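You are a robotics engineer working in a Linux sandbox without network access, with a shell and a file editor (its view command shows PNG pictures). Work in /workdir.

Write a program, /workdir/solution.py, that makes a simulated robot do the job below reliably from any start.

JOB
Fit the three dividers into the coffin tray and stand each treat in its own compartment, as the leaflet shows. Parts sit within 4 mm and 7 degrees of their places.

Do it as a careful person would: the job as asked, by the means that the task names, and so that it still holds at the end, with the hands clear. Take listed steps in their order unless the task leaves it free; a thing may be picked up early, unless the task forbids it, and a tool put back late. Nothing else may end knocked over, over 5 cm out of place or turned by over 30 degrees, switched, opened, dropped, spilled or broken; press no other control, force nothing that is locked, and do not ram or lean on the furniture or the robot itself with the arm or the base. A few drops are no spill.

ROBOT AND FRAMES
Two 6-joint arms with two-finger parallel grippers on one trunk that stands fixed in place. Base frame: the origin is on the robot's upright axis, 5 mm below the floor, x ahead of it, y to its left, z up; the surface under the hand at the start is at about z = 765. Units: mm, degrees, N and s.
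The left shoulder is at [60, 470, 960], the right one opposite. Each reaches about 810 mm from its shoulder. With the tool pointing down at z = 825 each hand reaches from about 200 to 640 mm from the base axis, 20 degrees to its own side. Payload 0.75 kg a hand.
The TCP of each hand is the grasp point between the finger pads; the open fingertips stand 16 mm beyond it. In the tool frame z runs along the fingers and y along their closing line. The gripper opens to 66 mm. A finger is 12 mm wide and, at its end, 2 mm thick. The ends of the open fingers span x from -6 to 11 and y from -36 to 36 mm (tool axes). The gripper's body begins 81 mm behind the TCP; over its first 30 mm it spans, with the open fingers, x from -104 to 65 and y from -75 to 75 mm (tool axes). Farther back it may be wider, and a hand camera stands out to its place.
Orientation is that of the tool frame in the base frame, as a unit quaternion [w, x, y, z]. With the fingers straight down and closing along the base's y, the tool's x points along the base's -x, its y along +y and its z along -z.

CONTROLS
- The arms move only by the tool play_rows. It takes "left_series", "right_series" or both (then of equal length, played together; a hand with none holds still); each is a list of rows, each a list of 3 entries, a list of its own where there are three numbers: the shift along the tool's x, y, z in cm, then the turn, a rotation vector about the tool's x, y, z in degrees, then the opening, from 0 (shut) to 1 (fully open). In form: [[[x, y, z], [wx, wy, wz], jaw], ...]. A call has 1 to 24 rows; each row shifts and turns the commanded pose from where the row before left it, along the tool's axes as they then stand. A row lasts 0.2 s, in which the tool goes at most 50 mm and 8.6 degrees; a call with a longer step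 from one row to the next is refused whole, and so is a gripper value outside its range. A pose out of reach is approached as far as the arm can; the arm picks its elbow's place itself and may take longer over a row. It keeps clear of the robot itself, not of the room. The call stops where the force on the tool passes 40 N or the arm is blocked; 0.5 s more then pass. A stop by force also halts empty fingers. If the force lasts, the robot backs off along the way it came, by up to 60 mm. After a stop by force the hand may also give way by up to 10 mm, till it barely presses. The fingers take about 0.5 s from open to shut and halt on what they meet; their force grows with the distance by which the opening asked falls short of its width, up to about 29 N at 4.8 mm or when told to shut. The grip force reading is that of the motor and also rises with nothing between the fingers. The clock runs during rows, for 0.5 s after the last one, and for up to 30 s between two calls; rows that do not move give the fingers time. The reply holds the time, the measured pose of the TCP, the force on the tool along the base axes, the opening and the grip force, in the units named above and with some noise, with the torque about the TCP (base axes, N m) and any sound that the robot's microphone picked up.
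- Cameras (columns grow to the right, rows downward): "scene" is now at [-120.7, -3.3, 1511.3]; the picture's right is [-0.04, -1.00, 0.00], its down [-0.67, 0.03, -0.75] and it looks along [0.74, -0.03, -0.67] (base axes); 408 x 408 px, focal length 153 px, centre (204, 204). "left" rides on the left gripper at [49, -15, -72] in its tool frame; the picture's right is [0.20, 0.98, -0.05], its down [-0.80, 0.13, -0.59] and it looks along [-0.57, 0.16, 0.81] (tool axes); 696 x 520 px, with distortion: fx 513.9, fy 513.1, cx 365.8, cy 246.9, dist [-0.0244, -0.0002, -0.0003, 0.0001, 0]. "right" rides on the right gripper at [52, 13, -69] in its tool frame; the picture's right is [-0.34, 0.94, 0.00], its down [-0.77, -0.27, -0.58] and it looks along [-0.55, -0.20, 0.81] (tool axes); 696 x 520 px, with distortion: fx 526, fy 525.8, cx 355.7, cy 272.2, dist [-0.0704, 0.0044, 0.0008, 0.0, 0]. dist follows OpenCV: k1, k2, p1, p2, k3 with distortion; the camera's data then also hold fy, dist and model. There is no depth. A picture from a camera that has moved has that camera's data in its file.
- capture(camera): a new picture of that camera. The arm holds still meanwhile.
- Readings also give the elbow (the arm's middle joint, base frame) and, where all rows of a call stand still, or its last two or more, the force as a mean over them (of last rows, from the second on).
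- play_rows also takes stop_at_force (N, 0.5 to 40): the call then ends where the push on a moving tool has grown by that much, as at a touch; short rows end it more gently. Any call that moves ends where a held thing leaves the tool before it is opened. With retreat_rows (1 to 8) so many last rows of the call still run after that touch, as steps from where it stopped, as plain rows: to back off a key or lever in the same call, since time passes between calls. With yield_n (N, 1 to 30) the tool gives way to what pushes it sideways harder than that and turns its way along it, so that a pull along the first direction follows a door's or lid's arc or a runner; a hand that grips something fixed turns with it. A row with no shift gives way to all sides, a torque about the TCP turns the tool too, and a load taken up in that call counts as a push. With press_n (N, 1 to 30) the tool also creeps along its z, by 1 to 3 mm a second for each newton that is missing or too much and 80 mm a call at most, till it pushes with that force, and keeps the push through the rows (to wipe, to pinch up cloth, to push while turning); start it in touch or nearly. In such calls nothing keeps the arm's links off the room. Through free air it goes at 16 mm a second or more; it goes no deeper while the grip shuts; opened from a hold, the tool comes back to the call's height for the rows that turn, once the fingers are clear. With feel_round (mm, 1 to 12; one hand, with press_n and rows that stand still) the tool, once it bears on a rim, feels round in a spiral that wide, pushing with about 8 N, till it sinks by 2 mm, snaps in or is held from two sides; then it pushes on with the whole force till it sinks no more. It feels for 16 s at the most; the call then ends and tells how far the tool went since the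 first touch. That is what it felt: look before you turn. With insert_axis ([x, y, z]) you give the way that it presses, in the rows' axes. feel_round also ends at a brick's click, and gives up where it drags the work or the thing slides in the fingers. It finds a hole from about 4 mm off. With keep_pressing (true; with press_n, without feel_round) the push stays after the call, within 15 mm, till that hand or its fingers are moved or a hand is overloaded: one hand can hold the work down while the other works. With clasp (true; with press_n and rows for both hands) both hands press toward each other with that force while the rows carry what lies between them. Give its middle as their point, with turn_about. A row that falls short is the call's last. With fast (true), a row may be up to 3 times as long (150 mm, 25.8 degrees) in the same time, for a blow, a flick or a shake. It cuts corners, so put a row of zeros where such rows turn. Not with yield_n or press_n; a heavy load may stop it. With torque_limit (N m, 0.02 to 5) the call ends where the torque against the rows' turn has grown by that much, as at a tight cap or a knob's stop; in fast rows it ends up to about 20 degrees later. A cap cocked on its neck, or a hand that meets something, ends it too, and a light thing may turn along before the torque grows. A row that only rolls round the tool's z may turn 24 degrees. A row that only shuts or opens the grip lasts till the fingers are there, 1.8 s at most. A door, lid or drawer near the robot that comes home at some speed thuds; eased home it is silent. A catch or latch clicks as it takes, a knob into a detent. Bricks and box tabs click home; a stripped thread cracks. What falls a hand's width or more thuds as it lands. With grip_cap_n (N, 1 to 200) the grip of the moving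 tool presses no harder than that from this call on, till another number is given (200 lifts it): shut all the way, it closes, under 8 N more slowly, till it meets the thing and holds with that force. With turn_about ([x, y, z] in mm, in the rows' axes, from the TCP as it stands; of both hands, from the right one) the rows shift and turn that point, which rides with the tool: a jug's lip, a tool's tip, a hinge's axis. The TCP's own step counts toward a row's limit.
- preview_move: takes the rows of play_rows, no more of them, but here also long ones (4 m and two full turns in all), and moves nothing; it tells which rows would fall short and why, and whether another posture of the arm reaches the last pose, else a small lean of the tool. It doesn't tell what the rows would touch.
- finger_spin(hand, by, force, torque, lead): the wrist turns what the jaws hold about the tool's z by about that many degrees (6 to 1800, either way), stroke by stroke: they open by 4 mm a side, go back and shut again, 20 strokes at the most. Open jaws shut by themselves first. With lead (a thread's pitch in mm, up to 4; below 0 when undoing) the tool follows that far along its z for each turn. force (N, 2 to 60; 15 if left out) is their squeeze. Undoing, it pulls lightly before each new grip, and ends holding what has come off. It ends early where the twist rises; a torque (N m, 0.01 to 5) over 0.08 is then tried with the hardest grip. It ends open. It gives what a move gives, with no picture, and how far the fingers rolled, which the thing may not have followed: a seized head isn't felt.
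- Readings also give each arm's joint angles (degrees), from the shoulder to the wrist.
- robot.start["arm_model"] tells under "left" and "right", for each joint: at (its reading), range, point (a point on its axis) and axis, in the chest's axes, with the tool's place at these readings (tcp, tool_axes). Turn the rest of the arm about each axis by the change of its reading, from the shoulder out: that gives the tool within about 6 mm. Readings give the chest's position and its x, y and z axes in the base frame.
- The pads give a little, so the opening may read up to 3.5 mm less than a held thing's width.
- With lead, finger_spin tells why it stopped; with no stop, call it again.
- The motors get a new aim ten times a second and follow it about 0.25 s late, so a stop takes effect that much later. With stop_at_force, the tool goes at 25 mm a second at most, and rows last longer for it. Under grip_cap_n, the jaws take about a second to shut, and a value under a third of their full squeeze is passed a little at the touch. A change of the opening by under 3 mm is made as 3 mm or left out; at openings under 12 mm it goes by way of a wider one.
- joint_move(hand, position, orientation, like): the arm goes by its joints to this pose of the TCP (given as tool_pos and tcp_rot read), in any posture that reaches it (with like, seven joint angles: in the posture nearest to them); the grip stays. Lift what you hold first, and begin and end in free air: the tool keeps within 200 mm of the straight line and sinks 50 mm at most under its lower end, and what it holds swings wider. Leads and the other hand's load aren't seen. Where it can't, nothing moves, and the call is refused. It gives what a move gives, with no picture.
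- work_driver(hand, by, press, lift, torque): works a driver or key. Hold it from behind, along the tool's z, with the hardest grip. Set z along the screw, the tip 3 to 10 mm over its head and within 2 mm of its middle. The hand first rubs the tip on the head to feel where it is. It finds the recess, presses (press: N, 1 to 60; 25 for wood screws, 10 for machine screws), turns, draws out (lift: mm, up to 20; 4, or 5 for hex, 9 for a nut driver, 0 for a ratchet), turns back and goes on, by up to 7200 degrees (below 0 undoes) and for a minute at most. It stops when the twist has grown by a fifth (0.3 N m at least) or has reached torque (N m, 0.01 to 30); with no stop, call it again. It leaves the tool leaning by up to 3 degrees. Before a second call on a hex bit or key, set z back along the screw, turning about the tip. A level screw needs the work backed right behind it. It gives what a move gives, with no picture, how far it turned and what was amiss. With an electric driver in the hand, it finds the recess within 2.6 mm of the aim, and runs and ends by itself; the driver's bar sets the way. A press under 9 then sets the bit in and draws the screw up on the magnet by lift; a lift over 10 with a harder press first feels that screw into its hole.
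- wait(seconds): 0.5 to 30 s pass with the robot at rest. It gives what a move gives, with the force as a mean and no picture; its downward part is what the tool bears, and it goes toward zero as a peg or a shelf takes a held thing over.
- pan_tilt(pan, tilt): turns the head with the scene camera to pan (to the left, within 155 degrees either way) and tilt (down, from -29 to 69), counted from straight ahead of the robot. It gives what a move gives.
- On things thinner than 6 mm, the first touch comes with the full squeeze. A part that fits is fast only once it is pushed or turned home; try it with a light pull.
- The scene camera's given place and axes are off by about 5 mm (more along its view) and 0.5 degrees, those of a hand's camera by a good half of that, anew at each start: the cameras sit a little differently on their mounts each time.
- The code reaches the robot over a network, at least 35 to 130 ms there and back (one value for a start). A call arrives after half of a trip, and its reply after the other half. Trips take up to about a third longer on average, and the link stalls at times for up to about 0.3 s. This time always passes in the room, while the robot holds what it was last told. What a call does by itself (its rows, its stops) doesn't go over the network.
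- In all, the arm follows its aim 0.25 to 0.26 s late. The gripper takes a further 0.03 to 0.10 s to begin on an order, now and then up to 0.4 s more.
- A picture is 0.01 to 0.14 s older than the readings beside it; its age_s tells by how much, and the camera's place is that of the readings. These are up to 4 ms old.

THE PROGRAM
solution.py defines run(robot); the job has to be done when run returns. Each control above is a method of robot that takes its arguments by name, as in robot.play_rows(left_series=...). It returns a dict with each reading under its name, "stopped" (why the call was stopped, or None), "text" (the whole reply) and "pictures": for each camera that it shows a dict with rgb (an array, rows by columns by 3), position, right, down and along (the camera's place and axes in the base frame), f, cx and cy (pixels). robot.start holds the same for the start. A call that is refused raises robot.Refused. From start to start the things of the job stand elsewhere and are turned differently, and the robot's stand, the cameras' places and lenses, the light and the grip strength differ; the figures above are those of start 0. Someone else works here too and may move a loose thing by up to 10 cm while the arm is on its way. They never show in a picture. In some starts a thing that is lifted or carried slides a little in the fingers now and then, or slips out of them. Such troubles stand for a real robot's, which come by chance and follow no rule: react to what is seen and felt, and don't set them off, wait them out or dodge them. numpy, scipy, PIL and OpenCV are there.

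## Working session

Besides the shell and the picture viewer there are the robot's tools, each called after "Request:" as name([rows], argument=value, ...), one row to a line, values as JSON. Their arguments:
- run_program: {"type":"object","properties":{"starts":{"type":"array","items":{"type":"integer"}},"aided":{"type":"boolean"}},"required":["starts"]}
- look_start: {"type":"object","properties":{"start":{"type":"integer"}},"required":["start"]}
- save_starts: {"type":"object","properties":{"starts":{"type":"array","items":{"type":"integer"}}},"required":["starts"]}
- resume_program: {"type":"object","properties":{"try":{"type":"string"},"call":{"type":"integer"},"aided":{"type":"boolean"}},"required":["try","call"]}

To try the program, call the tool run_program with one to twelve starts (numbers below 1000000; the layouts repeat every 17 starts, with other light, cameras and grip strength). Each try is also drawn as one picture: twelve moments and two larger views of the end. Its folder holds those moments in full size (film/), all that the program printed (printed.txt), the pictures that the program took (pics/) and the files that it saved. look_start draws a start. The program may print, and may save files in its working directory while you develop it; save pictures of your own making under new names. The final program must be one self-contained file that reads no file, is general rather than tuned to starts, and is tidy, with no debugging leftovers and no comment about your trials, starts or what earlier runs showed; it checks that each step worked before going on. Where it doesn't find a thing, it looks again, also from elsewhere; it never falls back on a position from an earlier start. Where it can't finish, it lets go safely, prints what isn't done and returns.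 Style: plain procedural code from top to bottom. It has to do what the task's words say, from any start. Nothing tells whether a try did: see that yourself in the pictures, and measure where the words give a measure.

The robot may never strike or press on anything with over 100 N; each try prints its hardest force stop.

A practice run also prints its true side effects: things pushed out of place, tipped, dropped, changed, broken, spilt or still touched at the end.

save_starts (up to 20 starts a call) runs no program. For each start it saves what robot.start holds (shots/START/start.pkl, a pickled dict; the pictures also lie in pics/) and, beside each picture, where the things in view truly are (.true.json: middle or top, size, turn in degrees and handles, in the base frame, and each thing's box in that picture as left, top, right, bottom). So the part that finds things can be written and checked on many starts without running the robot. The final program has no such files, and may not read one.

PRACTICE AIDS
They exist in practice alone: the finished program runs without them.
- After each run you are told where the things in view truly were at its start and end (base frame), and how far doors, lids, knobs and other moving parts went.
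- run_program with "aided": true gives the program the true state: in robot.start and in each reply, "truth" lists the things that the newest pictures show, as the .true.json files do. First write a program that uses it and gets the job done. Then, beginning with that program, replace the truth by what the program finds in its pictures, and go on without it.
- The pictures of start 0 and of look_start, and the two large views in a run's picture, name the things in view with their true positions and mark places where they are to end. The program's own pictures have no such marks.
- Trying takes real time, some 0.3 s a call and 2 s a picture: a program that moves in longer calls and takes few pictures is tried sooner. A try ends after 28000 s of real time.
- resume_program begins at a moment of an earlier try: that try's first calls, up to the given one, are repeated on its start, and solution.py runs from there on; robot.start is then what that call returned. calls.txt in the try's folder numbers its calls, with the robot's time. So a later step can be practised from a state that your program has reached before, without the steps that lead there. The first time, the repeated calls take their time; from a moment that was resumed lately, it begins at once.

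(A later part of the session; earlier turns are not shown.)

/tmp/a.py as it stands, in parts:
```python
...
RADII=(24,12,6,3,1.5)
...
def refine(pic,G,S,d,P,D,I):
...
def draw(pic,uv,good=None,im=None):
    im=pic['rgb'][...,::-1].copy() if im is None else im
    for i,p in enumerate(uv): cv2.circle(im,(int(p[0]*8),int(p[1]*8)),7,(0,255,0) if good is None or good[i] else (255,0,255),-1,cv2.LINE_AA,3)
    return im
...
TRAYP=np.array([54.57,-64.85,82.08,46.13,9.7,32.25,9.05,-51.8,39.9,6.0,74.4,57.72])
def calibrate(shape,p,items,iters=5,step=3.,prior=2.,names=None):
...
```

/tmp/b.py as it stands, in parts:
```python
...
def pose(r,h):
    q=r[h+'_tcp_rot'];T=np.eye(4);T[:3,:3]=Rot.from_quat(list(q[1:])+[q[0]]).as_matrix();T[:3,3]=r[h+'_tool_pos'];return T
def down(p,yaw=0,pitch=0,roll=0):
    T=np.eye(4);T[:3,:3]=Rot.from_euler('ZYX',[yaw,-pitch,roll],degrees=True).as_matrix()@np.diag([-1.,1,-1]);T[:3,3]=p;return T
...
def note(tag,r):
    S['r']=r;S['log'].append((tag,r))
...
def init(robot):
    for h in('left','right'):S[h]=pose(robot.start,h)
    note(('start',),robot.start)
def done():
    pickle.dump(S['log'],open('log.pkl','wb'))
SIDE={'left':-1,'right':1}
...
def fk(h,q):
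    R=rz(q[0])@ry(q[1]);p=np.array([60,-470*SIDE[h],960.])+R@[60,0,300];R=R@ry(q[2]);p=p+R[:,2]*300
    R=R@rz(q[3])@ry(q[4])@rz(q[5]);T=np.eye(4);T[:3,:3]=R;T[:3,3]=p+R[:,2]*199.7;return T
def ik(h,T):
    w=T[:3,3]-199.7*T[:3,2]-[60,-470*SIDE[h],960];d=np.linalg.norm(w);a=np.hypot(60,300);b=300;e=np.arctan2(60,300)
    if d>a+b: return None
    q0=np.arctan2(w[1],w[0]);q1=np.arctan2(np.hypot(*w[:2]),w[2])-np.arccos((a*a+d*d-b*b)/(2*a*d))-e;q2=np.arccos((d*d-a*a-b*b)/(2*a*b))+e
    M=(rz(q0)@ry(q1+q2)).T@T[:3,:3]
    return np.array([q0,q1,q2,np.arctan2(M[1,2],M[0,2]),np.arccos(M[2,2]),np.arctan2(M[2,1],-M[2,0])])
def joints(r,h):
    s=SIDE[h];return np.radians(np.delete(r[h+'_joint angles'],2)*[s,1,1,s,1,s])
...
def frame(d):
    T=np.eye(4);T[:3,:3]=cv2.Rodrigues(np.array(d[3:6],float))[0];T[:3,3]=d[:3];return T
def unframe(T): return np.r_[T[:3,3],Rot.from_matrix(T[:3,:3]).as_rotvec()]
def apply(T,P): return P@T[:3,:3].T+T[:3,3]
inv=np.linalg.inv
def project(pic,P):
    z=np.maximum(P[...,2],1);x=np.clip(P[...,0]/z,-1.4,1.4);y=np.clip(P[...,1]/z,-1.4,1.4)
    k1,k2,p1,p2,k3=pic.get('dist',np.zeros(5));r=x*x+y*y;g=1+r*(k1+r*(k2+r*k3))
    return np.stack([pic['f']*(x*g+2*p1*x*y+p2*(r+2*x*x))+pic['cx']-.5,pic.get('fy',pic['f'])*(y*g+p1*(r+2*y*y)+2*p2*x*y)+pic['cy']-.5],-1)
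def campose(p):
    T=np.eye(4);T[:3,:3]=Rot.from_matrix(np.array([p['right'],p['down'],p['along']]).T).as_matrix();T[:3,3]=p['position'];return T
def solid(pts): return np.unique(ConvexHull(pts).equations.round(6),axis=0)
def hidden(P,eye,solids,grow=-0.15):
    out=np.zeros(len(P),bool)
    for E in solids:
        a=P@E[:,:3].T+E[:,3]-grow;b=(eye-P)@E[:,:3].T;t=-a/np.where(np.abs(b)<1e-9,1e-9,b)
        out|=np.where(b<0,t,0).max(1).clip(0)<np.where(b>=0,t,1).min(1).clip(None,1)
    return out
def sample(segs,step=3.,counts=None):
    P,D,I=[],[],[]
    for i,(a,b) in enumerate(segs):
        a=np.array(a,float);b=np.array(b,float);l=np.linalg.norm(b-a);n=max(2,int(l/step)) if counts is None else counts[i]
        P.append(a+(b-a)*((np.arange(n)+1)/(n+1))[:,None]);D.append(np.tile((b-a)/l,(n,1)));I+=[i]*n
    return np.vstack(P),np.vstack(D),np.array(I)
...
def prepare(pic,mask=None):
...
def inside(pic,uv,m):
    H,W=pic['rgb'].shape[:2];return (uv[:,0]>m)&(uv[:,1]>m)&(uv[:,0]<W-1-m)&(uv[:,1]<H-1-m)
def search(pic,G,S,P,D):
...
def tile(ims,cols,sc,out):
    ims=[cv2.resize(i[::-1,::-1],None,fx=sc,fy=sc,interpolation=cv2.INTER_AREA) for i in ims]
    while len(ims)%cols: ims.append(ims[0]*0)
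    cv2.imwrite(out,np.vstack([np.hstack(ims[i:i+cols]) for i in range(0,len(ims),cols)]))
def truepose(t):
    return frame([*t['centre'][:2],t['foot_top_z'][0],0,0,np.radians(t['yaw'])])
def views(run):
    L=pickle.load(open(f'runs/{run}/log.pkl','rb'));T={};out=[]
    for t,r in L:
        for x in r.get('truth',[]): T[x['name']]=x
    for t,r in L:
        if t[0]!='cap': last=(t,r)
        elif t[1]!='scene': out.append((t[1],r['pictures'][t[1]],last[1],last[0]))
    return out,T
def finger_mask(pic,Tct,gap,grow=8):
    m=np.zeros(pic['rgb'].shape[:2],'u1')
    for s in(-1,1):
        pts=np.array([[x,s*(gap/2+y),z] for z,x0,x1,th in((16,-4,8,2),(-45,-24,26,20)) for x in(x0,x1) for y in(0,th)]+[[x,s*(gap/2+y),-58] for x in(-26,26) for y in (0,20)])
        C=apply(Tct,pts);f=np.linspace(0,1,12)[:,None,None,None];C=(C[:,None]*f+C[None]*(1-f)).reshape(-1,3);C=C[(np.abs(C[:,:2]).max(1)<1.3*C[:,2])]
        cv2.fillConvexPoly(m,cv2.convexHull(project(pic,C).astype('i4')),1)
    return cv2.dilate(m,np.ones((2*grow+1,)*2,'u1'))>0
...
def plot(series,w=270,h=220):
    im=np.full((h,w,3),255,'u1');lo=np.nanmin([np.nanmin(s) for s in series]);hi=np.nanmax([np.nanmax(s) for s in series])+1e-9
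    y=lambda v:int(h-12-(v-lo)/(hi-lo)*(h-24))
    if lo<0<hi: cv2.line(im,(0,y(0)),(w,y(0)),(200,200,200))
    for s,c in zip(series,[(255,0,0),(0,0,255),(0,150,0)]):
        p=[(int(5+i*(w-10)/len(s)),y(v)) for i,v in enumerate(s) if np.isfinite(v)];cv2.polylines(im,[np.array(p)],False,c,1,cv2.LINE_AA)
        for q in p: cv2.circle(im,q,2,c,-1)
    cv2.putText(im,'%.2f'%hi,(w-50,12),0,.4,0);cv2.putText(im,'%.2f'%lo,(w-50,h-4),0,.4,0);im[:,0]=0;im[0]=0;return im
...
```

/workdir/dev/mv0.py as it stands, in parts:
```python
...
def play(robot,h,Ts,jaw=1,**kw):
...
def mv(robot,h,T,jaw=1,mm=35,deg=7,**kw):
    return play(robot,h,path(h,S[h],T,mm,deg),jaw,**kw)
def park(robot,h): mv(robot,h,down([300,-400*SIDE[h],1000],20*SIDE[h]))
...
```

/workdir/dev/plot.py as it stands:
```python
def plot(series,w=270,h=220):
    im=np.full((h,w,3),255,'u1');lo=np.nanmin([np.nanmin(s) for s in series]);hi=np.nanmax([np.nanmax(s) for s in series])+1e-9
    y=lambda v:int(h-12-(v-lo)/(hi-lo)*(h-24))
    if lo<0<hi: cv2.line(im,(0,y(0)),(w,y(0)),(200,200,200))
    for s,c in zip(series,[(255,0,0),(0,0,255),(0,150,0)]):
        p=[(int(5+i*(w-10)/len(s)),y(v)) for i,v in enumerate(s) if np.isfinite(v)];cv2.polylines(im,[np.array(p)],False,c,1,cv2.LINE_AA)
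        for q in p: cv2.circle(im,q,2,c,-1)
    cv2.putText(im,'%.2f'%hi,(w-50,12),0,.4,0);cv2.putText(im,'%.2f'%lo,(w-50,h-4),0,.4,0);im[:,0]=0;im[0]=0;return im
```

View /workdir/v/a.png

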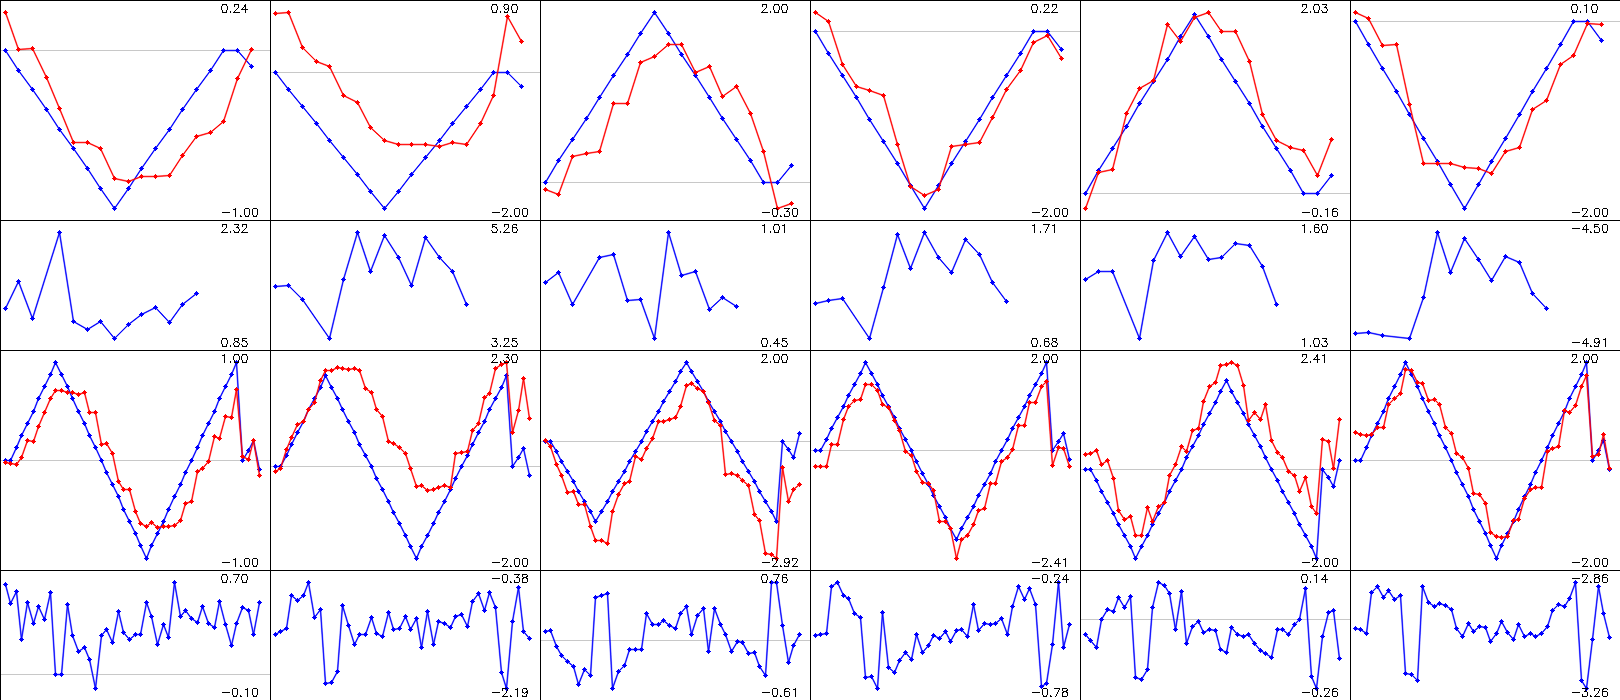

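```bash
cd /workdir; cat dev/base0.py dev/kin0.py dev/vis0.py dev/plot.py - > /tmp/b.py <<'EOF'
data=pickle.load(open('dev/trayfits2.pkl','rb'));rows_=[];V,T=views('005_start0')
fit={x['vi']:x for x in data if x['run']=='005_start0'}
for h in SIDE:
    idx=[i for i in range(16,len(V)) if V[i][0]==h]
    qm=np.degrees([joints(V[i][2],h) for i in idx]);qc=np.degrees([ik(h,V[i][3][2]) for i in idx])
    rows_+=[np.hstack([plot([qc[:,j]-qc[0,j],qm[:,j]-qc[0,j]]) for j in range(6)])]
    if h=='right':
        mount=frame(np.mean([unframe(inv(pose(V[i][2],h))@campose(V[i][1])) for i in idx],0));T0=V[idx[0]][3][2]
        f=lambda Ts:np.array([np.r_[T[:3,3]-V[i][3][2][:3,3],np.degrees(Rot.from_matrix(T[:3,:3]@V[i][3][2][:3,:3].T).as_rotvec())] for T,i in zip(Ts,idx)])
        a=f([pose(V[i][2],h) for i in idx]);b=f([campose(V[i][1])@inv(mount) for i in idx]);c=f([fit[i]['W']@inv(fit[i]['G'])@inv(mount) for i in idx]);c[[fit[i]['q']<.8 for i in idx]]=np.nan;c+=np.nanmean(a-c,0)
        rows_+=[np.hstack([plot([a[:,j],b[:,j],c[:,j]],w=540) for j in js]) for js in((0,1,2),(3,4,5))]
cv2.imwrite('v/a.png',np.vstack(rows_))
EOF
python3 /tmp/b.py
```

```text
(no output)
```

View /workdir/v/a.png

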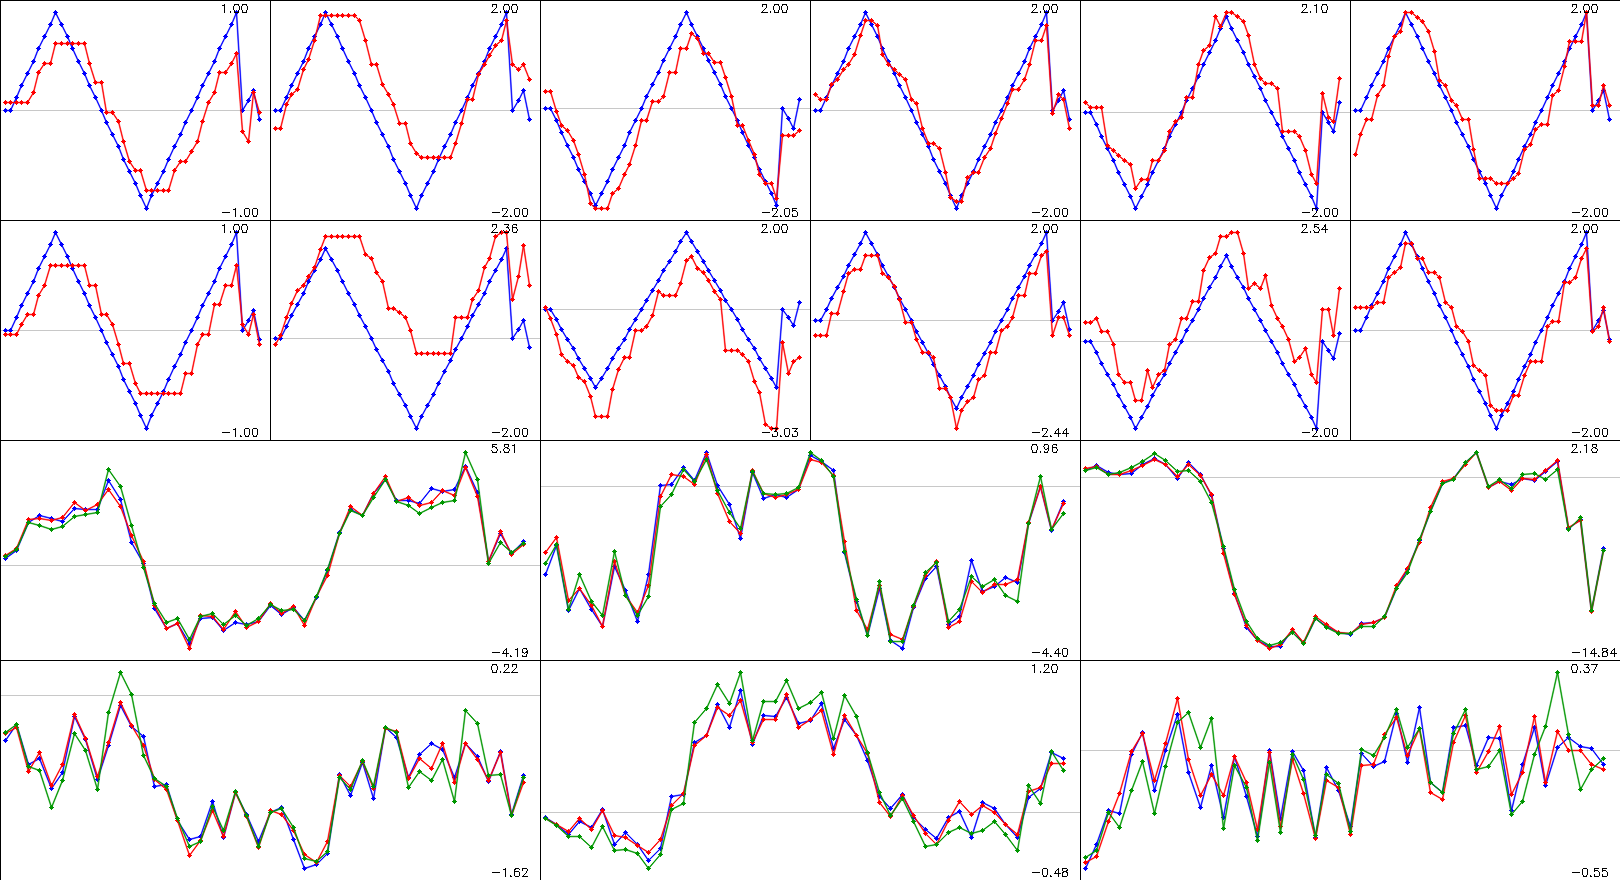

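```bash
cd /workdir; cat dev/base0.py dev/kin0.py dev/mv0.py - > solution.py <<'EOF'
def run(robot):
    init(robot);park(robot,'left')
    h='right';T=down([400,-30,900],50,10);mv(robot,h,T);q=ik(h,T)
    for k in range(12): play(robot,h,[T])
    for k in range(8): note(('go',h,T),robot.wait(seconds=1))
    for j in range(6):
        for a in list(np.arange(1,9))+list(np.arange(7,-9,-1))+list(np.arange(-7,1)):
            play(robot,h,[fk(h,q+np.radians(np.eye(6)[j]*a*[.1,.2,.2,.2,.2,.2][j]))])
    done()
EOF
cat dev/base0.py dev/kin0.py dev/vis0.py dev/plot.py - > /tmp/b.py <<'EOF'
import sys
L=pickle.load(open(sys.argv[1],'rb'))[2:];h='right'
qm=np.degrees([joints(r,h) for t,r in L]);qc=np.degrees([ik(h,t[2]) for t,r in L])
cv2.imwrite('v/a.png',np.vstack([plot([qc[:,j]-qc[0,j],qm[:,j]-qc[0,j]],1500,150) for j in range(6)]+[plot(list(np.array([r['right_ft_force'] for t,r in L]).T),1500,150)]))
print(np.array([r['right_tool_pos'] for t,r in L[:21]]).T)
EOF
```

```text
(no output)
```

Request:
run_program(starts=[1])

```text
start 1: the program ran to its end; ended at 180 s after 214 calls; force stops 0; side effects: none; picture: runs/006_start1/film.png
truly, at the start (base frame, mm): coffin tray middle [468.0, -138.0, 774.0], turned -69.0 degrees; long cross divider middle [469.0, -422.0, 778.0], turned 160.0 degrees; short cross divider middle [485.0, -343.0, 778.0], turned 160.0 degrees; middle divider middle [471.0, -380.0, 778.0], turned 160.0 degrees; meringue ghost middle [553.0, 84.0, 790.0], turned -81.0 degrees; lime marshmallow middle [424.0, 108.0, 784.0], turned 169.0 degrees; mini cupcake middle [420.0, 50.0, 789.0], turned -84.0 degrees; cobweb brownie middle [554.0, 158.0, 781.0], turned -71.0 degrees; pumpkin cake middle [488.0, 108.0, 786.0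], turned 17.0 degrees; white serving slab middle [481.0, 110.0, 762.0], turned -77.0 degrees; divider holder middle [471.0, -380.0, 765.0], turned -110.0 degrees; sweets board leaflet middle [730.0, -299.0, 891.0], turned -94.0 degrees
truly, at the end (base frame, mm): coffin tray middle [468.0, -138.0, 774.0], turned -69.0 degrees; long cross divider middle [469.0, -422.0, 778.0], turned 160.0 degrees; middle divider middle [471.0, -380.0, 778.0], turned 160.0 degrees; meringue ghost middle [553.0, 84.0, 790.0], turned -81.0 degrees; lime marshmallow middle [424.0, 108.0, 784.0], turned 169.0 degrees; mini cupcake middle [420.0, 50.0, 789.0], turned -84.0 degrees; cobweb brownie middle [554.0, 158.0, 781.0], turned -71.0 degrees; pumpkin cake middle [488.0, 108.0, 786.0], turned 17.0 degrees; white serving slab middle [481.0, 110.0, 762.0], turned -77.0 degrees; pizza box lid middle [598.0, 453.0, 796.0], turned to -0.0 degrees (shut 0.0, open 125.0); pizza box middle [582.0, 454.0, 778.0], turned 87.0 degrees; divider holder middle [471.0, -380.0, 765.0], turned -110.0 degrees; sweets board leaflet middle [730.0, -299.0, 891.0], turned -94.0 degrees; black flask middle [763.0, 214.0, 872.0], turned 111.0 degrees; flask cap middle [763.0, 214.0, 979.0], turned 111.0 degrees
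truly, parts that move: pizza box lid turns from 0 (shut) to 125 (open) degrees: -0 at the start, -0 to -0 on the way, -0 at the end
```

```bash
cd /workdir; python3 /tmp/b.py runs/006_start1/log.pkl
```

```text
[[399.3 400.2 400.2 400.2 400.2 400.2 400.2 400.2 400.2 400.2 400.2 400.2 400.2 400.2 400.2 400.2 400.2 400.2 400.2 400.2 400.2]
 [-33.  -31.6 -31.6 -31.6 -31.6 -31.6 -31.6 -31.6 -31.6 -31.6 -31.6 -31.6 -31.6 -31.6 -31.5 -31.5 -31.5 -31.5 -31.5 -31.5 -31.5]
 [900.2 899.9 899.9 899.9 899.9 899.9 899.9 899.9 899.9 899.9 899.9 899.9 899.9 899.9 899.9 899.9 899.9 899.9 899.9 899.9 899.9]]
```

View /workdir/v/a.png

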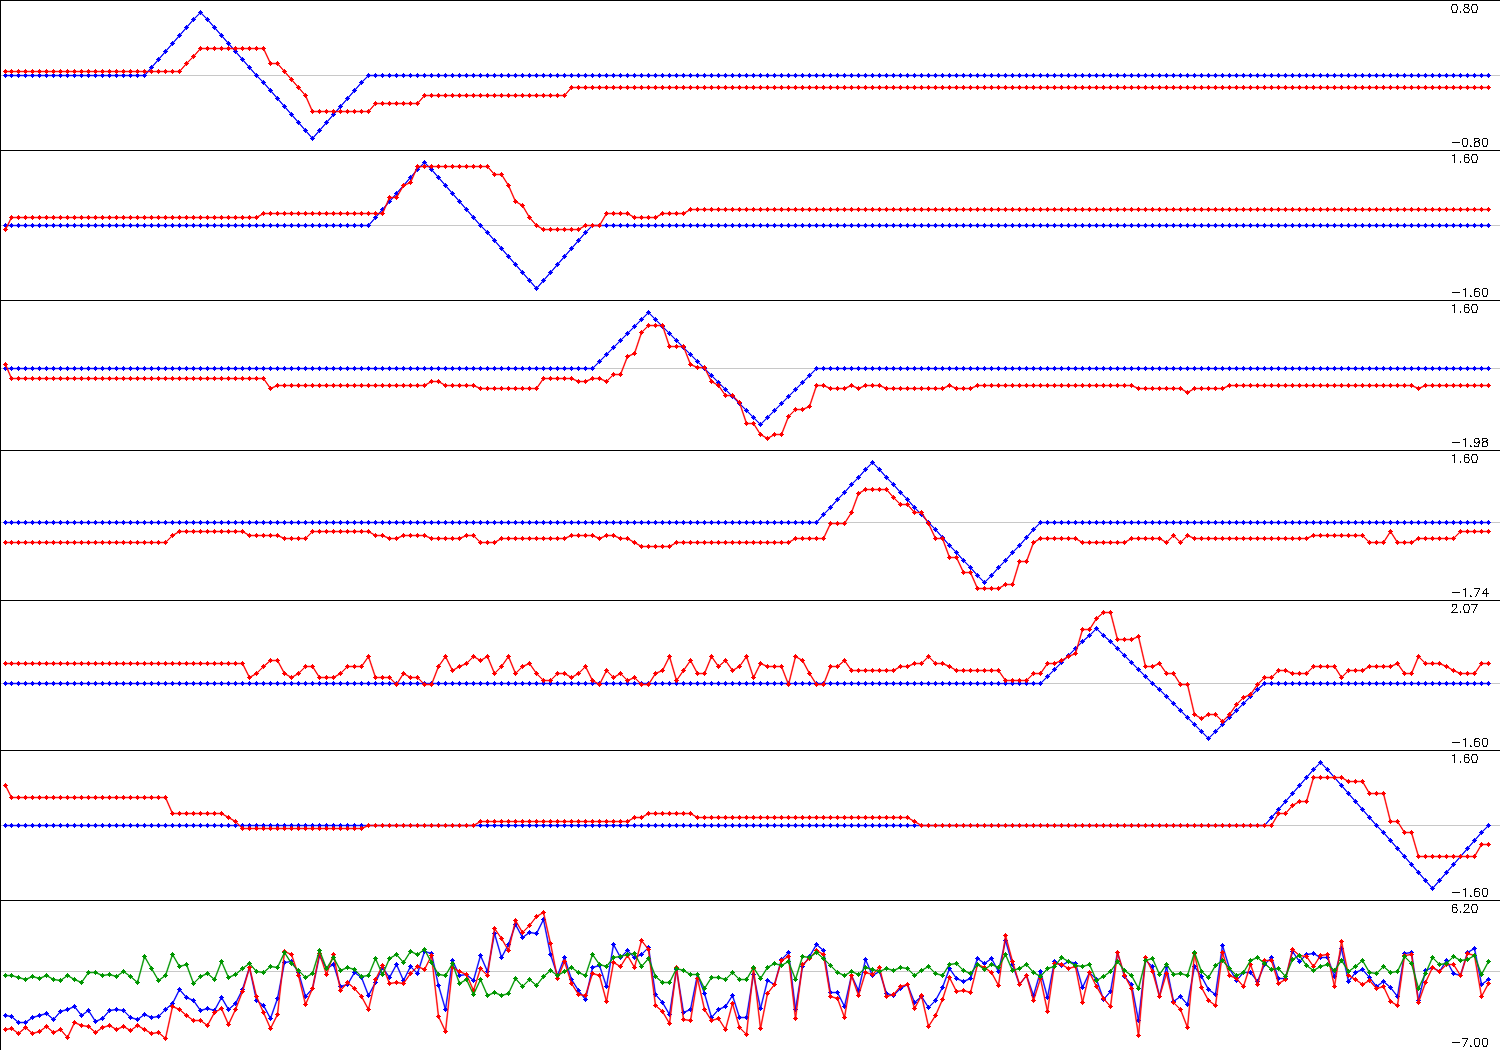

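```bash
cd /workdir
cat >> dev/vis0.py <<'EOF'
def box(x0,x1,y0,y1,z0,z1): return np.array([[x,y,z] for x in(x0,x1) for y in(y0,y1) for z in(z0,z1)],float)
def div_shape(p,kind):
    aL,aS,aM,t,H,nw,nd,c,cb,u1,u2,nw2,nd2=p;a=(aL,aS,aM)[kind];t/=2
    notch=lambda u,w,z,z1,sg:[(u-w/2-c,z),(u-w/2,z+sg*c),(u-w/2,z1),(u+w/2,z1),(u+w/2,z+sg*c),(u+w/2+c,z)]
    bot=notch(u1,nw2,0,nd2,1)+notch(u2,nw2,0,nd2,1) if kind==2 else []
    top=[] if kind==2 else notch(0,nw,H,H-nd,-1)[::-1]
    O=[(-a,cb),(-a+cb,0)]+bot+[(a-cb,0),(a,cb),(a,H)]+top+[(-a,H)]
    segs=[]
    for (x,z),(x2,z2) in zip(O,O[1:]+O[:1]):
        segs+=[([x,y,z],[x2,y,z2]) for y in(-t,t)]
        if z==H: segs.append(([x,-t,z],[x,t,z]))
    return segs,[solid(box(-a,a,-t,t,0,H))]
DN=['long cross divider','short cross divider','middle divider']
RUNS=('004_start0','004_start1','004_start3','004_start6','004_start14')
EOF
cat dev/base0.py dev/kin0.py dev/vis0.py - > /tmp/b.py <<'EOF'
from scipy.optimize import least_squares
data=pickle.load(open('dev/trayfits2.pkl','rb'));cams={}
for run in RUNS:
    X=[x for x in data if x['run']==run and x['q']>.8];mount={}
    for h in SIDE: mount[h]=frame(np.mean([unframe(inv(x['M'])@x['C']) for x in X if x['h']==h],0))
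    def cam(p,h,C):
        u=p[5:17] if h=='left' else p[17:29]
        return fk(h,ik(h,C@inv(mount[h]))+np.radians(u[:6]))@mount[h]@frame(u[6:]*[1,1,1,1/57.3,1/57.3,1/57.3])
    def res(p):
        out=[]
        for x in X:
            G=x['G'].copy();G[:3,3]*=x['s']*(1+p[4]/100)
            out.append(unframe(inv(cam(p,x['h'],x['C']))@x['W']@frame([*p[:3],0,0,p[3]/57.3])@inv(G))*[1,1,1,200,200,200])
        return np.r_[np.ravel(out),p/np.r_[.5,.5,.5,.4,.2,np.tile([3]*6+[2,2,3,.3,.3,.3],2)]]
    p=least_squares(res,np.zeros(29)).x
    for vi,(h,pic,r,tag) in enumerate(views(run)[0]): cams[run,vi]=cam(p,h,campose(pic))
pickle.dump(cams,open('dev/cams.pkl','wb'))
EOF
python3 /tmp/b.py
cat dev/base0.py dev/kin0.py dev/vis0.py dev/cal0.py - > /tmp/a.py <<'EOF'
cams=pickle.load(open('dev/cams.pkl','rb'))
p=np.array([73.5,57,86,5,30,7,15,1.5,1.5,-12.8,79,7,15]);ims=[];crops={}
for run in RUNS:
    V,T=views(run);items=[];s=T['coffin tray']['size'][0]/269
    Wh=truepose(T[DN[2]])@frame([0,0,-6*s,0,0,0])
    for vi,(h,pic,r,tag) in enumerate(V):
        C=cams[run,vi]
        for n in ['meringue ghost','lime marshmallow','mini cupcake','cobweb brownie','pumpkin cake']:
            c=np.array(T[n]['centre']);d=c-C[:3,3];uv=project(pic,apply(inv(C),c[None]));L=np.linalg.norm(d)
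            if inside(pic,uv,25*pic['f']/L)[0] and not finger_mask(pic,inv(campose(pic))@pose(r,h),66,20)[int(uv[0,1]),int(uv[0,0])]:
                a=np.cross(d,[0,0,1]);a/=np.linalg.norm(a);b=np.cross(a,d)/L;X,Y=np.meshgrid(np.arange(-30,30,.25),np.arange(30,-30,-.25))
                im=cv2.remap(pic['rgb'][...,::-1].copy(),project(pic,apply(inv(C),c+s*(X[...,None]*a+Y[...,None]*b))).astype('f4'),None,cv2.INTER_CUBIC)
                el=np.degrees(np.arcsin(-d[2]/L));cv2.putText(im,'el %d az %d'%(el,(np.degrees(np.arctan2(-d[1],-d[0]))-T[n]['yaw']+180)%360-180),(2,12),0,.45,(0,0,255))
                crops.setdefault(n,[]).append((el,L,im))
        if np.linalg.norm(C[:3,3]-T[DN[2]]['centre'])>260: continue
        prepare(pic,finger_mask(pic,inv(campose(pic))@pose(r,h),r[h+'_opening']))
        for k,n in enumerate(DN):
            W=truepose(T[n]);G=inv(C)@W;G[:3,3]/=s
            if not inside(pic,project(pic,G[None,:3,3]),60)[0]: continue
            occ=[solid(apply(inv(W)@Wh,box(-40,40,-57,57,0,14)*s)/s)]+[solid(apply(inv(W)@truepose(T[m]),box(-p[j],p[j],-2.5,2.5,0,30)*s)/s) for j,m in enumerate(DN) if j!=k]
            segs,sol=div_shape(p,k);P,D,I=sample(segs,2);v=~hidden(P,inv(G)[:3,3],sol+occ);Sg=np.diag([1.5,1.5,1,.005,.005,.012])**2
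            items.append(dict(pic=pic,G=G,S=Sg,arg=(k,),occl=occ,d=search(pic,G,Sg,P[v],D[v])))
        del pic['maps']
    p=calibrate(div_shape,p,items,6,2.,1.)
rows_=[]
for n,c in crops.items():
    c.sort(key=lambda x:x[0]);ch=np.array_split(np.arange(len(c)),7);rows_.append(np.hstack([min((c[i] for i in k),key=lambda x:x[1])[2] for k in ch]))
cv2.imwrite('v/a.png',np.vstack(rows_))
EOF
python3 /tmp/a.py
```

```text
[ 73.79  57.09  85.97   4.97  29.99   6.06  15.36   1.37   1.68 -14.48  76.96   5.97  15.42] q 0.966 0.93 rms 0.19
[ 73.1   56.63  85.51   4.89  29.52   6.38  15.87   1.13   1.9  -15.5   74.24   4.87  15.47] q 0.949 0.77 rms 0.21
[ 73.    56.8   85.79   5.01  29.5    5.68  15.6    1.24   1.36 -15.67  75.21   4.82  15.14] q 0.938 0.83 rms 0.34
[ 72.77  56.5   86.06   4.9   29.56   5.63  15.82   1.85   1.86 -15.43  75.96   5.56  15.21] q 0.972 0.96 rms 0.25
[ 73.45  57.41  86.86   4.94  29.61   6.25  15.55   1.32   1.73 -14.43  76.81   5.96  15.1 ] q 0.961 0.84 rms 0.22
```

View /workdir/v/a.png

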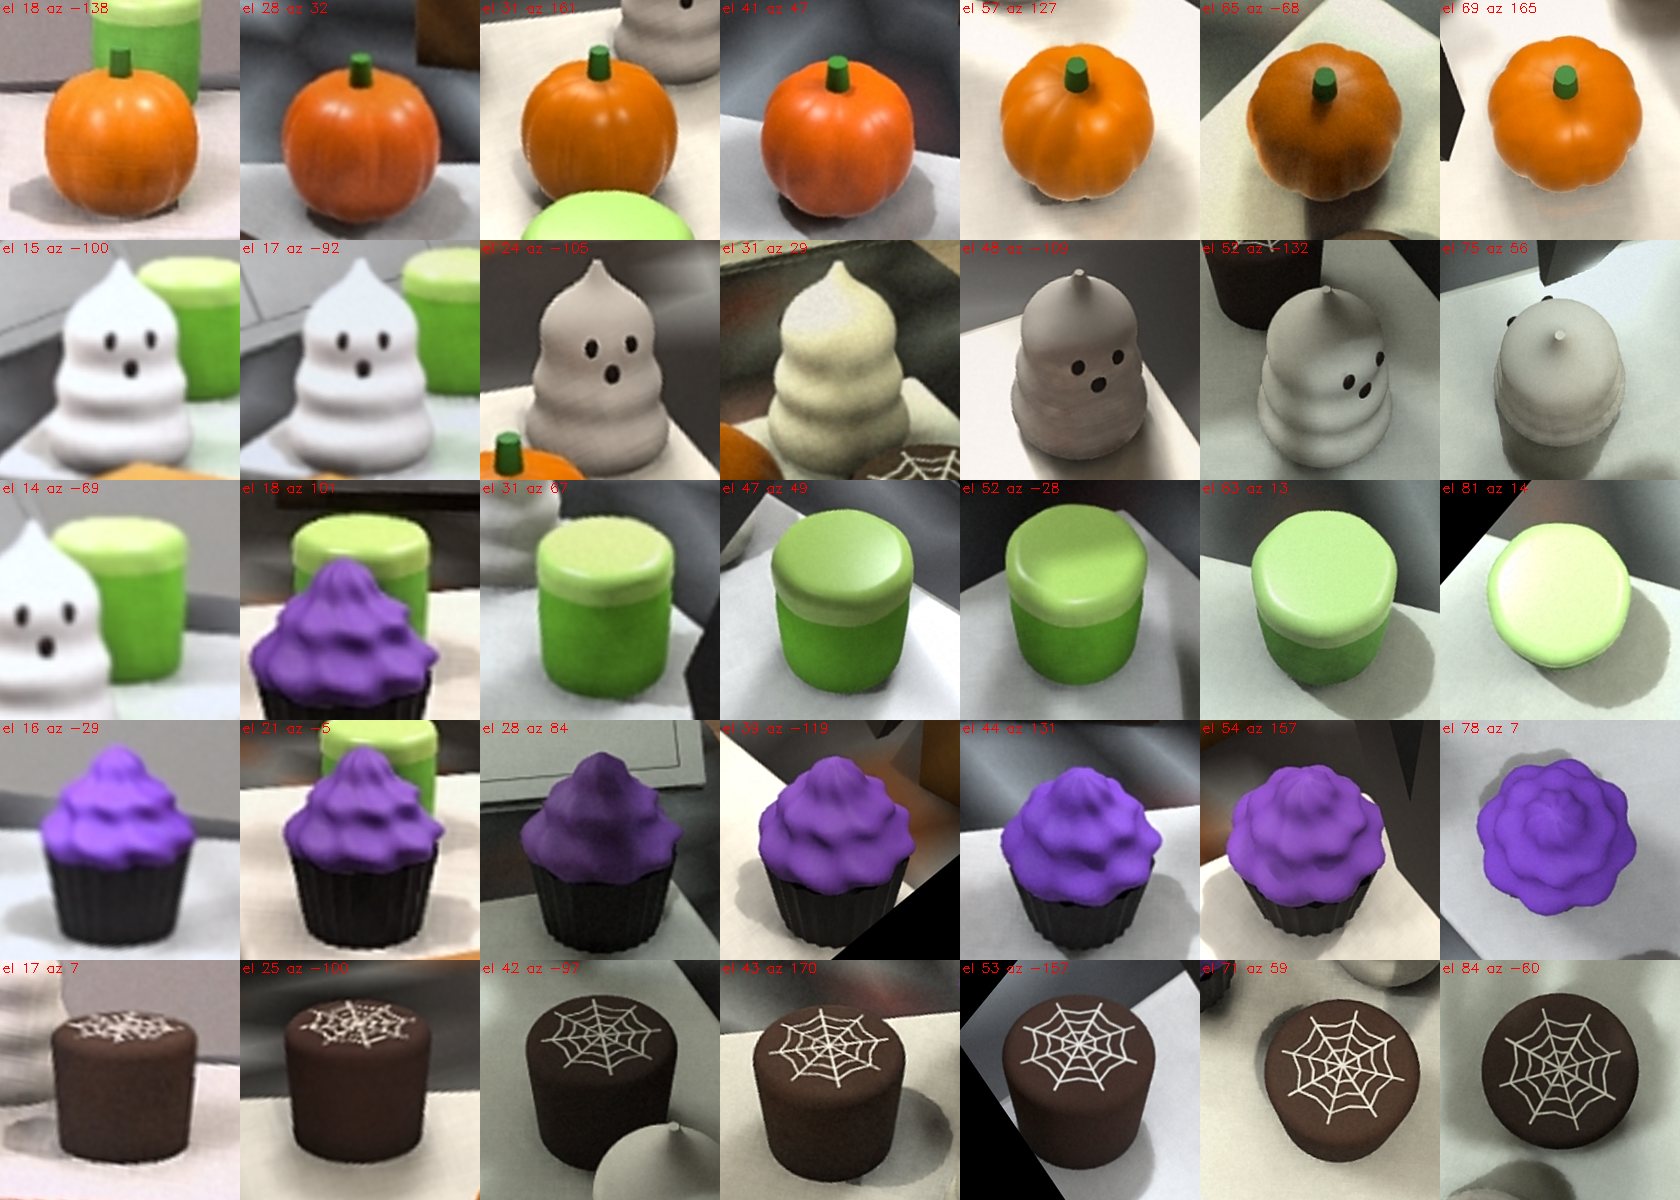

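```bash
cd /workdir; cat dev/base0.py dev/kin0.py dev/vis0.py dev/cal0.py - > /tmp/a.py <<'EOF'
V,T=views('003_start0');pic=V[3][1];prepare(pic)
px=np.array([(1001,984),(1072,998),(1255,930),(1240,842),(1046,842),(983,879)],float);px=np.array([695,519])-((px-[835,624])+.5)/1.2+.5
hw,sx,sw,fw=TRAYP[:4];L=134.5;O=np.array([[-L,-hw,0],[sx,-sw,0],[L,-fw,0],[L,fw,0],[sx,sw,0],[-L,hw,0]])
_,rv,tv=cv2.solvePnP(O,px,np.array([[pic['f'],0,pic['cx']-.5],[0,pic['fy'],pic['cy']-.5],[0,0,1]]),pic['dist']);G=frame(np.r_[tv.ravel(),rv.ravel()])
P,D,I=sample(list(zip(O,np.roll(O,-1,0))));f=refine(pic,G,np.diag([5,5,20,.1,.1,.1])**2,np.zeros(6),P,D,I);G=G@frame(f['d']);print(f['q'])
X,Y=np.meshgrid(np.arange(-140,140,.2),np.arange(90,-90,-.2))
im=cv2.remap(pic['rgb'][...,::-1].copy(),project(pic,apply(G,np.stack([X,Y,0*X],-1))).astype('f4'),None,cv2.INTER_CUBIC);im=cv2.convertScaleAbs(im,alpha=1.6)
g=cv2.GaussianBlur(im.astype('f4'),(0,0),3);a=np.linspace(0,6.283,80)
for n,c,r in(('ghost',(-88,30),18),('lime',(-88,-30),16.7),('cup',(-8,30),18.6),('brownie',(-8,-30),18),('pump',(84,0),19)):
    best=[]
    for x in np.arange(c[0]-6,c[0]+6,.2):
        for y in np.arange(c[1]-6,c[1]+6,.2):
            s=lambda r:g[((90-y-r*np.sin(a))*5).astype(int),((x+140+r*np.cos(a))*5).astype(int)]
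            best.append((max(np.linalg.norm(s(q-.7)-s(q+.7),axis=1).mean() for q in(r-1,r,r+.7)),x,y))
    _,x,y=max(best);print(n,round(x,1),round(y,1));cv2.circle(im,(int((x+140)*5),int((90-y)*5)),int(r*5),(0,255,255),1);cv2.circle(im,(int((x+140)*5),int((90-y)*5)),2,(0,0,255),-1)
cv2.imwrite('v/a.png',cv2.resize(im,None,fx=.7,fy=.7,interpolation=cv2.INTER_AREA))
# fingers
def fshape(p,gap):
    x0,x1,a0,a1,t0,b,y0,c=p;segs=[];sol=[]
    for s in(-1,1):
        q=lambda x,o,d:[(x0-a0*d/20,x1+a1*d/20)[x],s*(gap/2+y0+(t0+b*d/20 if o else c*d/20)),16-d]
        for x in(0,1):
            segs+=[(q(x,o,0),q(x,o,24)) for o in(0,1)]+[(q(0,x,0),q(1,x,0))]
        sol.append(solid([q(x,o,d) for x in(0,1) for o in(0,1) for d in(0,40)]))
    return segs,sol
cams=pickle.load(open('dev/cams.pkl','rb'));items=[];p=np.array([-4,8,6.5,6,2,6,0,0.])
def add(h,pic,r):
    prepare(pic);G=inv(campose(pic))@pose(r,h);Sg=np.diag([2,2,2.5,.005,.005,.005])**2;gap=r[h+'_opening']
    segs,sol=fshape(p,gap);P,D,I=sample(segs,.8);v=~hidden(P,inv(G)[:3,3],sol)
    items.append(dict(pic=pic,G=G,S=Sg,arg=(gap,),d=search(pic,G,Sg,P[v],D[v])));del pic['maps']
for rep in range(2):
    items.clear()
    for i in range(17):
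        s=pickle.load(open(f'shots/{i}/start.pkl','rb'))
        for h in SIDE: add(h,s['pictures'][h],s)
    for h,pic,r,tag in views('005_start0')[0][:6]: add(h,pic,r)
    p=calibrate(fshape,p,items,6,.8,2.)
d=np.array([x['d'] for x in items])*[1,1,1,57,57,57];print(d[:34].mean(0),d[:34].std(0));print(d[34:])
tile([draw(x['pic'],x['uv'],x['f']['good'],(255*(x['pic']['rgb'][...,::-1]/255)**.6).astype('u1')) for x in (items[2],items[5],items[-3])],3,.8,'v/b.png')
EOF
python3 /tmp/a.py
```

```text
1.0
ghost -90.4 29.0
lime -86.4 -29.8
cup -4.8 30.4
brownie -5.0 -30.4
pump 84.2 -0.2
[-5.03  8.01  4.47  6.16  2.45  4.12  0.53 -0.06] q 0.542 0.31 rms 0.44
[-4.6   8.5   4.74  6.04  2.82  4.3   0.57  0.45] q 0.557 0.42 rms 0.42
[ 0.19  0.14 -2.49 -0.09 -0.03 -0.01] [2.61 1.47 2.94 0.47 0.48 0.48]
[[ 1.23 -0.63 -0.59 -0.49 -0.16  0.55]
 [-0.85  0.61  2.23  0.84  0.4   0.37]
 [-0.74  0.44  1.63  0.42  0.19  0.41]
 [-1.94 -0.3   4.71 -0.04  0.29 -0.33]
 [-1.09  0.28  3.16  0.52  0.03 -0.04]
 [-2.18 -0.18  5.14  0.   -0.18 -0.24]]
```

View /workdir/v/a.png

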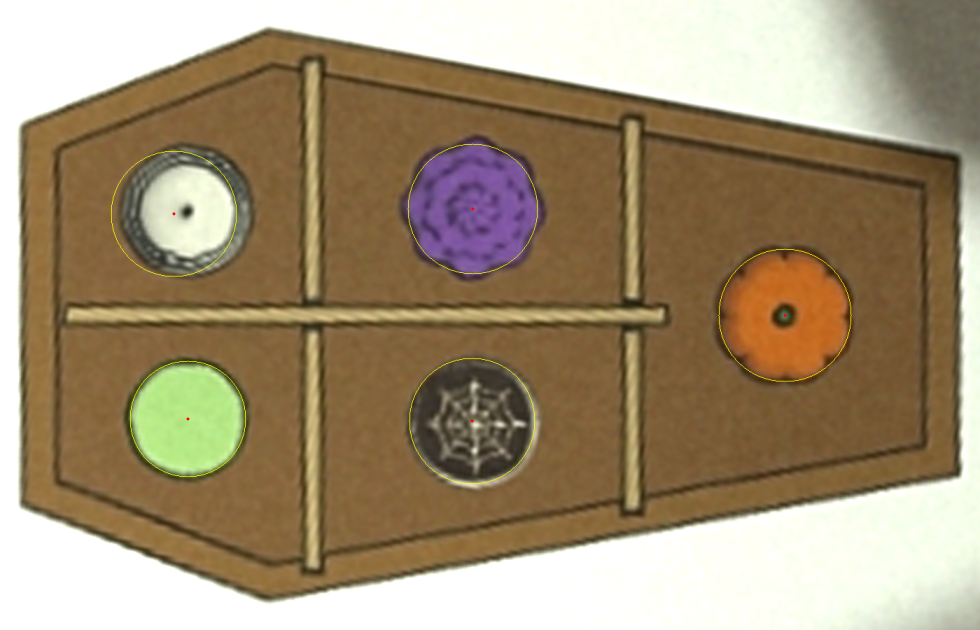

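View /workdir/v/b.png

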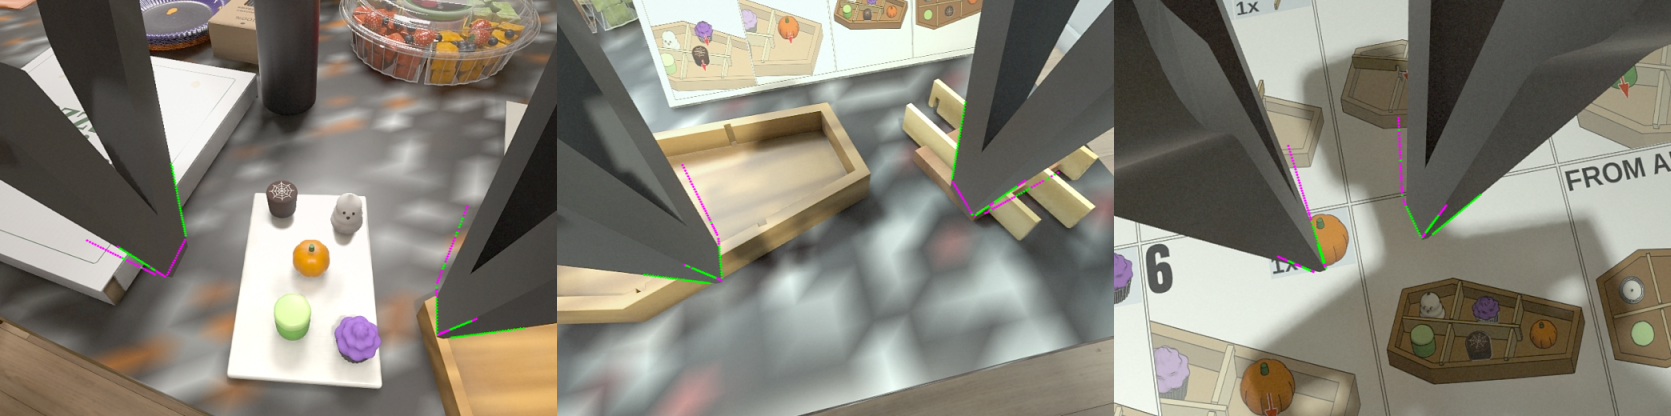

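```bash
cd /workdir
cat dev/base0.py dev/kin0.py dev/vis0.py dev/cal0.py - > /tmp/a.py <<'EOF'
def fshape(p,gap):
    segs=[];sol=[]
    for s,(x0,x1,a0,t0,b,y0,sk) in((-1,p[:7]),(1,p[7:])):
        q=lambda x,o,d:[(x0-a0*d/20,x1+6*d/20)[x],s*(gap/2+y0+(x-.5)*sk+(t0+b*d/20 if o else 0)),16-d]
        segs+=[(q(0,0,0),q(0,0,24)),(q(0,0,0),q(1,0,0)),(q(1,1,0),q(1,1,24)),(q(1,0,0),q(1,1,0))]
    return segs,sol
items=[];p=np.array([-4,8,5,2.3,4.3,0,0]*2)
def add(h,pic,r,k):
    prepare(pic);G=inv(campose(pic))@pose(r,h);Sg=np.diag([2,2,2.5,.003,.003,.003])**2;gap=r[h+'_opening']
    segs,sol=fshape(p,gap);P,D,I=sample(segs,.8)
    items.append(dict(pic=pic,G=G,S=Sg,arg=(gap,),d=search(pic,G,Sg,P,D)));del pic['maps']
for rep in range(4):
    items.clear()
    if rep==0: RADII=(24,12,12,6,6)
    else: RADII=(24,12,6,3,1.5)
    for i in range(17):
        s=pickle.load(open(f'shots/{i}/start.pkl','rb'))
        for h in SIDE: add(h,s['pictures'][h],s,rep)
    for h,pic,r,tag in views('005_start0')[0][:3]: add(h,pic,r,rep)
    p=calibrate(fshape,p,items,5,.8,2.)
d=np.array([x['d'] for x in items])*[1,1,1,57,57,57];print(d[:34].mean(0),d[:34].std(0));print(d[34:]);print(np.array([x['f']['q'] for x in items]))
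tile([draw(x['pic'],x['uv'],x['f']['good'],(255*(x['pic']['rgb'][...,::-1]/255)**.6).astype('u1')) for x in (items[2],items[5],items[-1])],3,.8,'v/b.png')
EOF
python3 /tmp/a.py
```

```text
[-5.88  7.51  3.78  0.34  3.4   2.92  0.76 -6.2   7.53  3.8   0.43  4.23  2.67  0.47] q 0.588 0.35 rms 0.39
[-5.04  7.4   3.3  -0.07  3.31  2.19  1.6  -5.39  7.45  3.23  0.01  4.08  2.47  1.13] q 0.678 0.36 rms 0.41
[-4.09  7.36  3.33 -0.04  3.34  1.81  2.12 -4.41  7.42  3.13 -0.06  4.06  2.27  1.72] q 0.671 0.4 rms 0.42
[-3.46  7.27  3.41 -0.01  3.31  1.75  2.54 -3.76  7.32  3.21 -0.08  4.09  2.26  2.14] q 0.677 0.43 rms 0.42
[-0.11 -0.01  0.29  0.    0.11 -0.01] [2.53 1.65 3.07 0.29 0.2  0.13]
[[ 1.31  0.16  0.68  0.32  0.09  0.21]
 [ 1.32  0.24  0.4   0.21 -0.17  0.06]
 [ 1.81  0.25 -0.99 -0.1  -0.28  0.06]]
[0.62 0.76 0.66 0.65 0.57 0.78 0.6  0.81 0.58 0.73 0.44 0.74 0.59 0.83 0.55 0.43 0.77 0.71 0.59 0.87 0.65 0.77 0.53 0.74 0.53 0.8  0.73 0.76 0.71 0.73 0.77 0.85 0.52 0.62 0.76 0.7  0.59]
```

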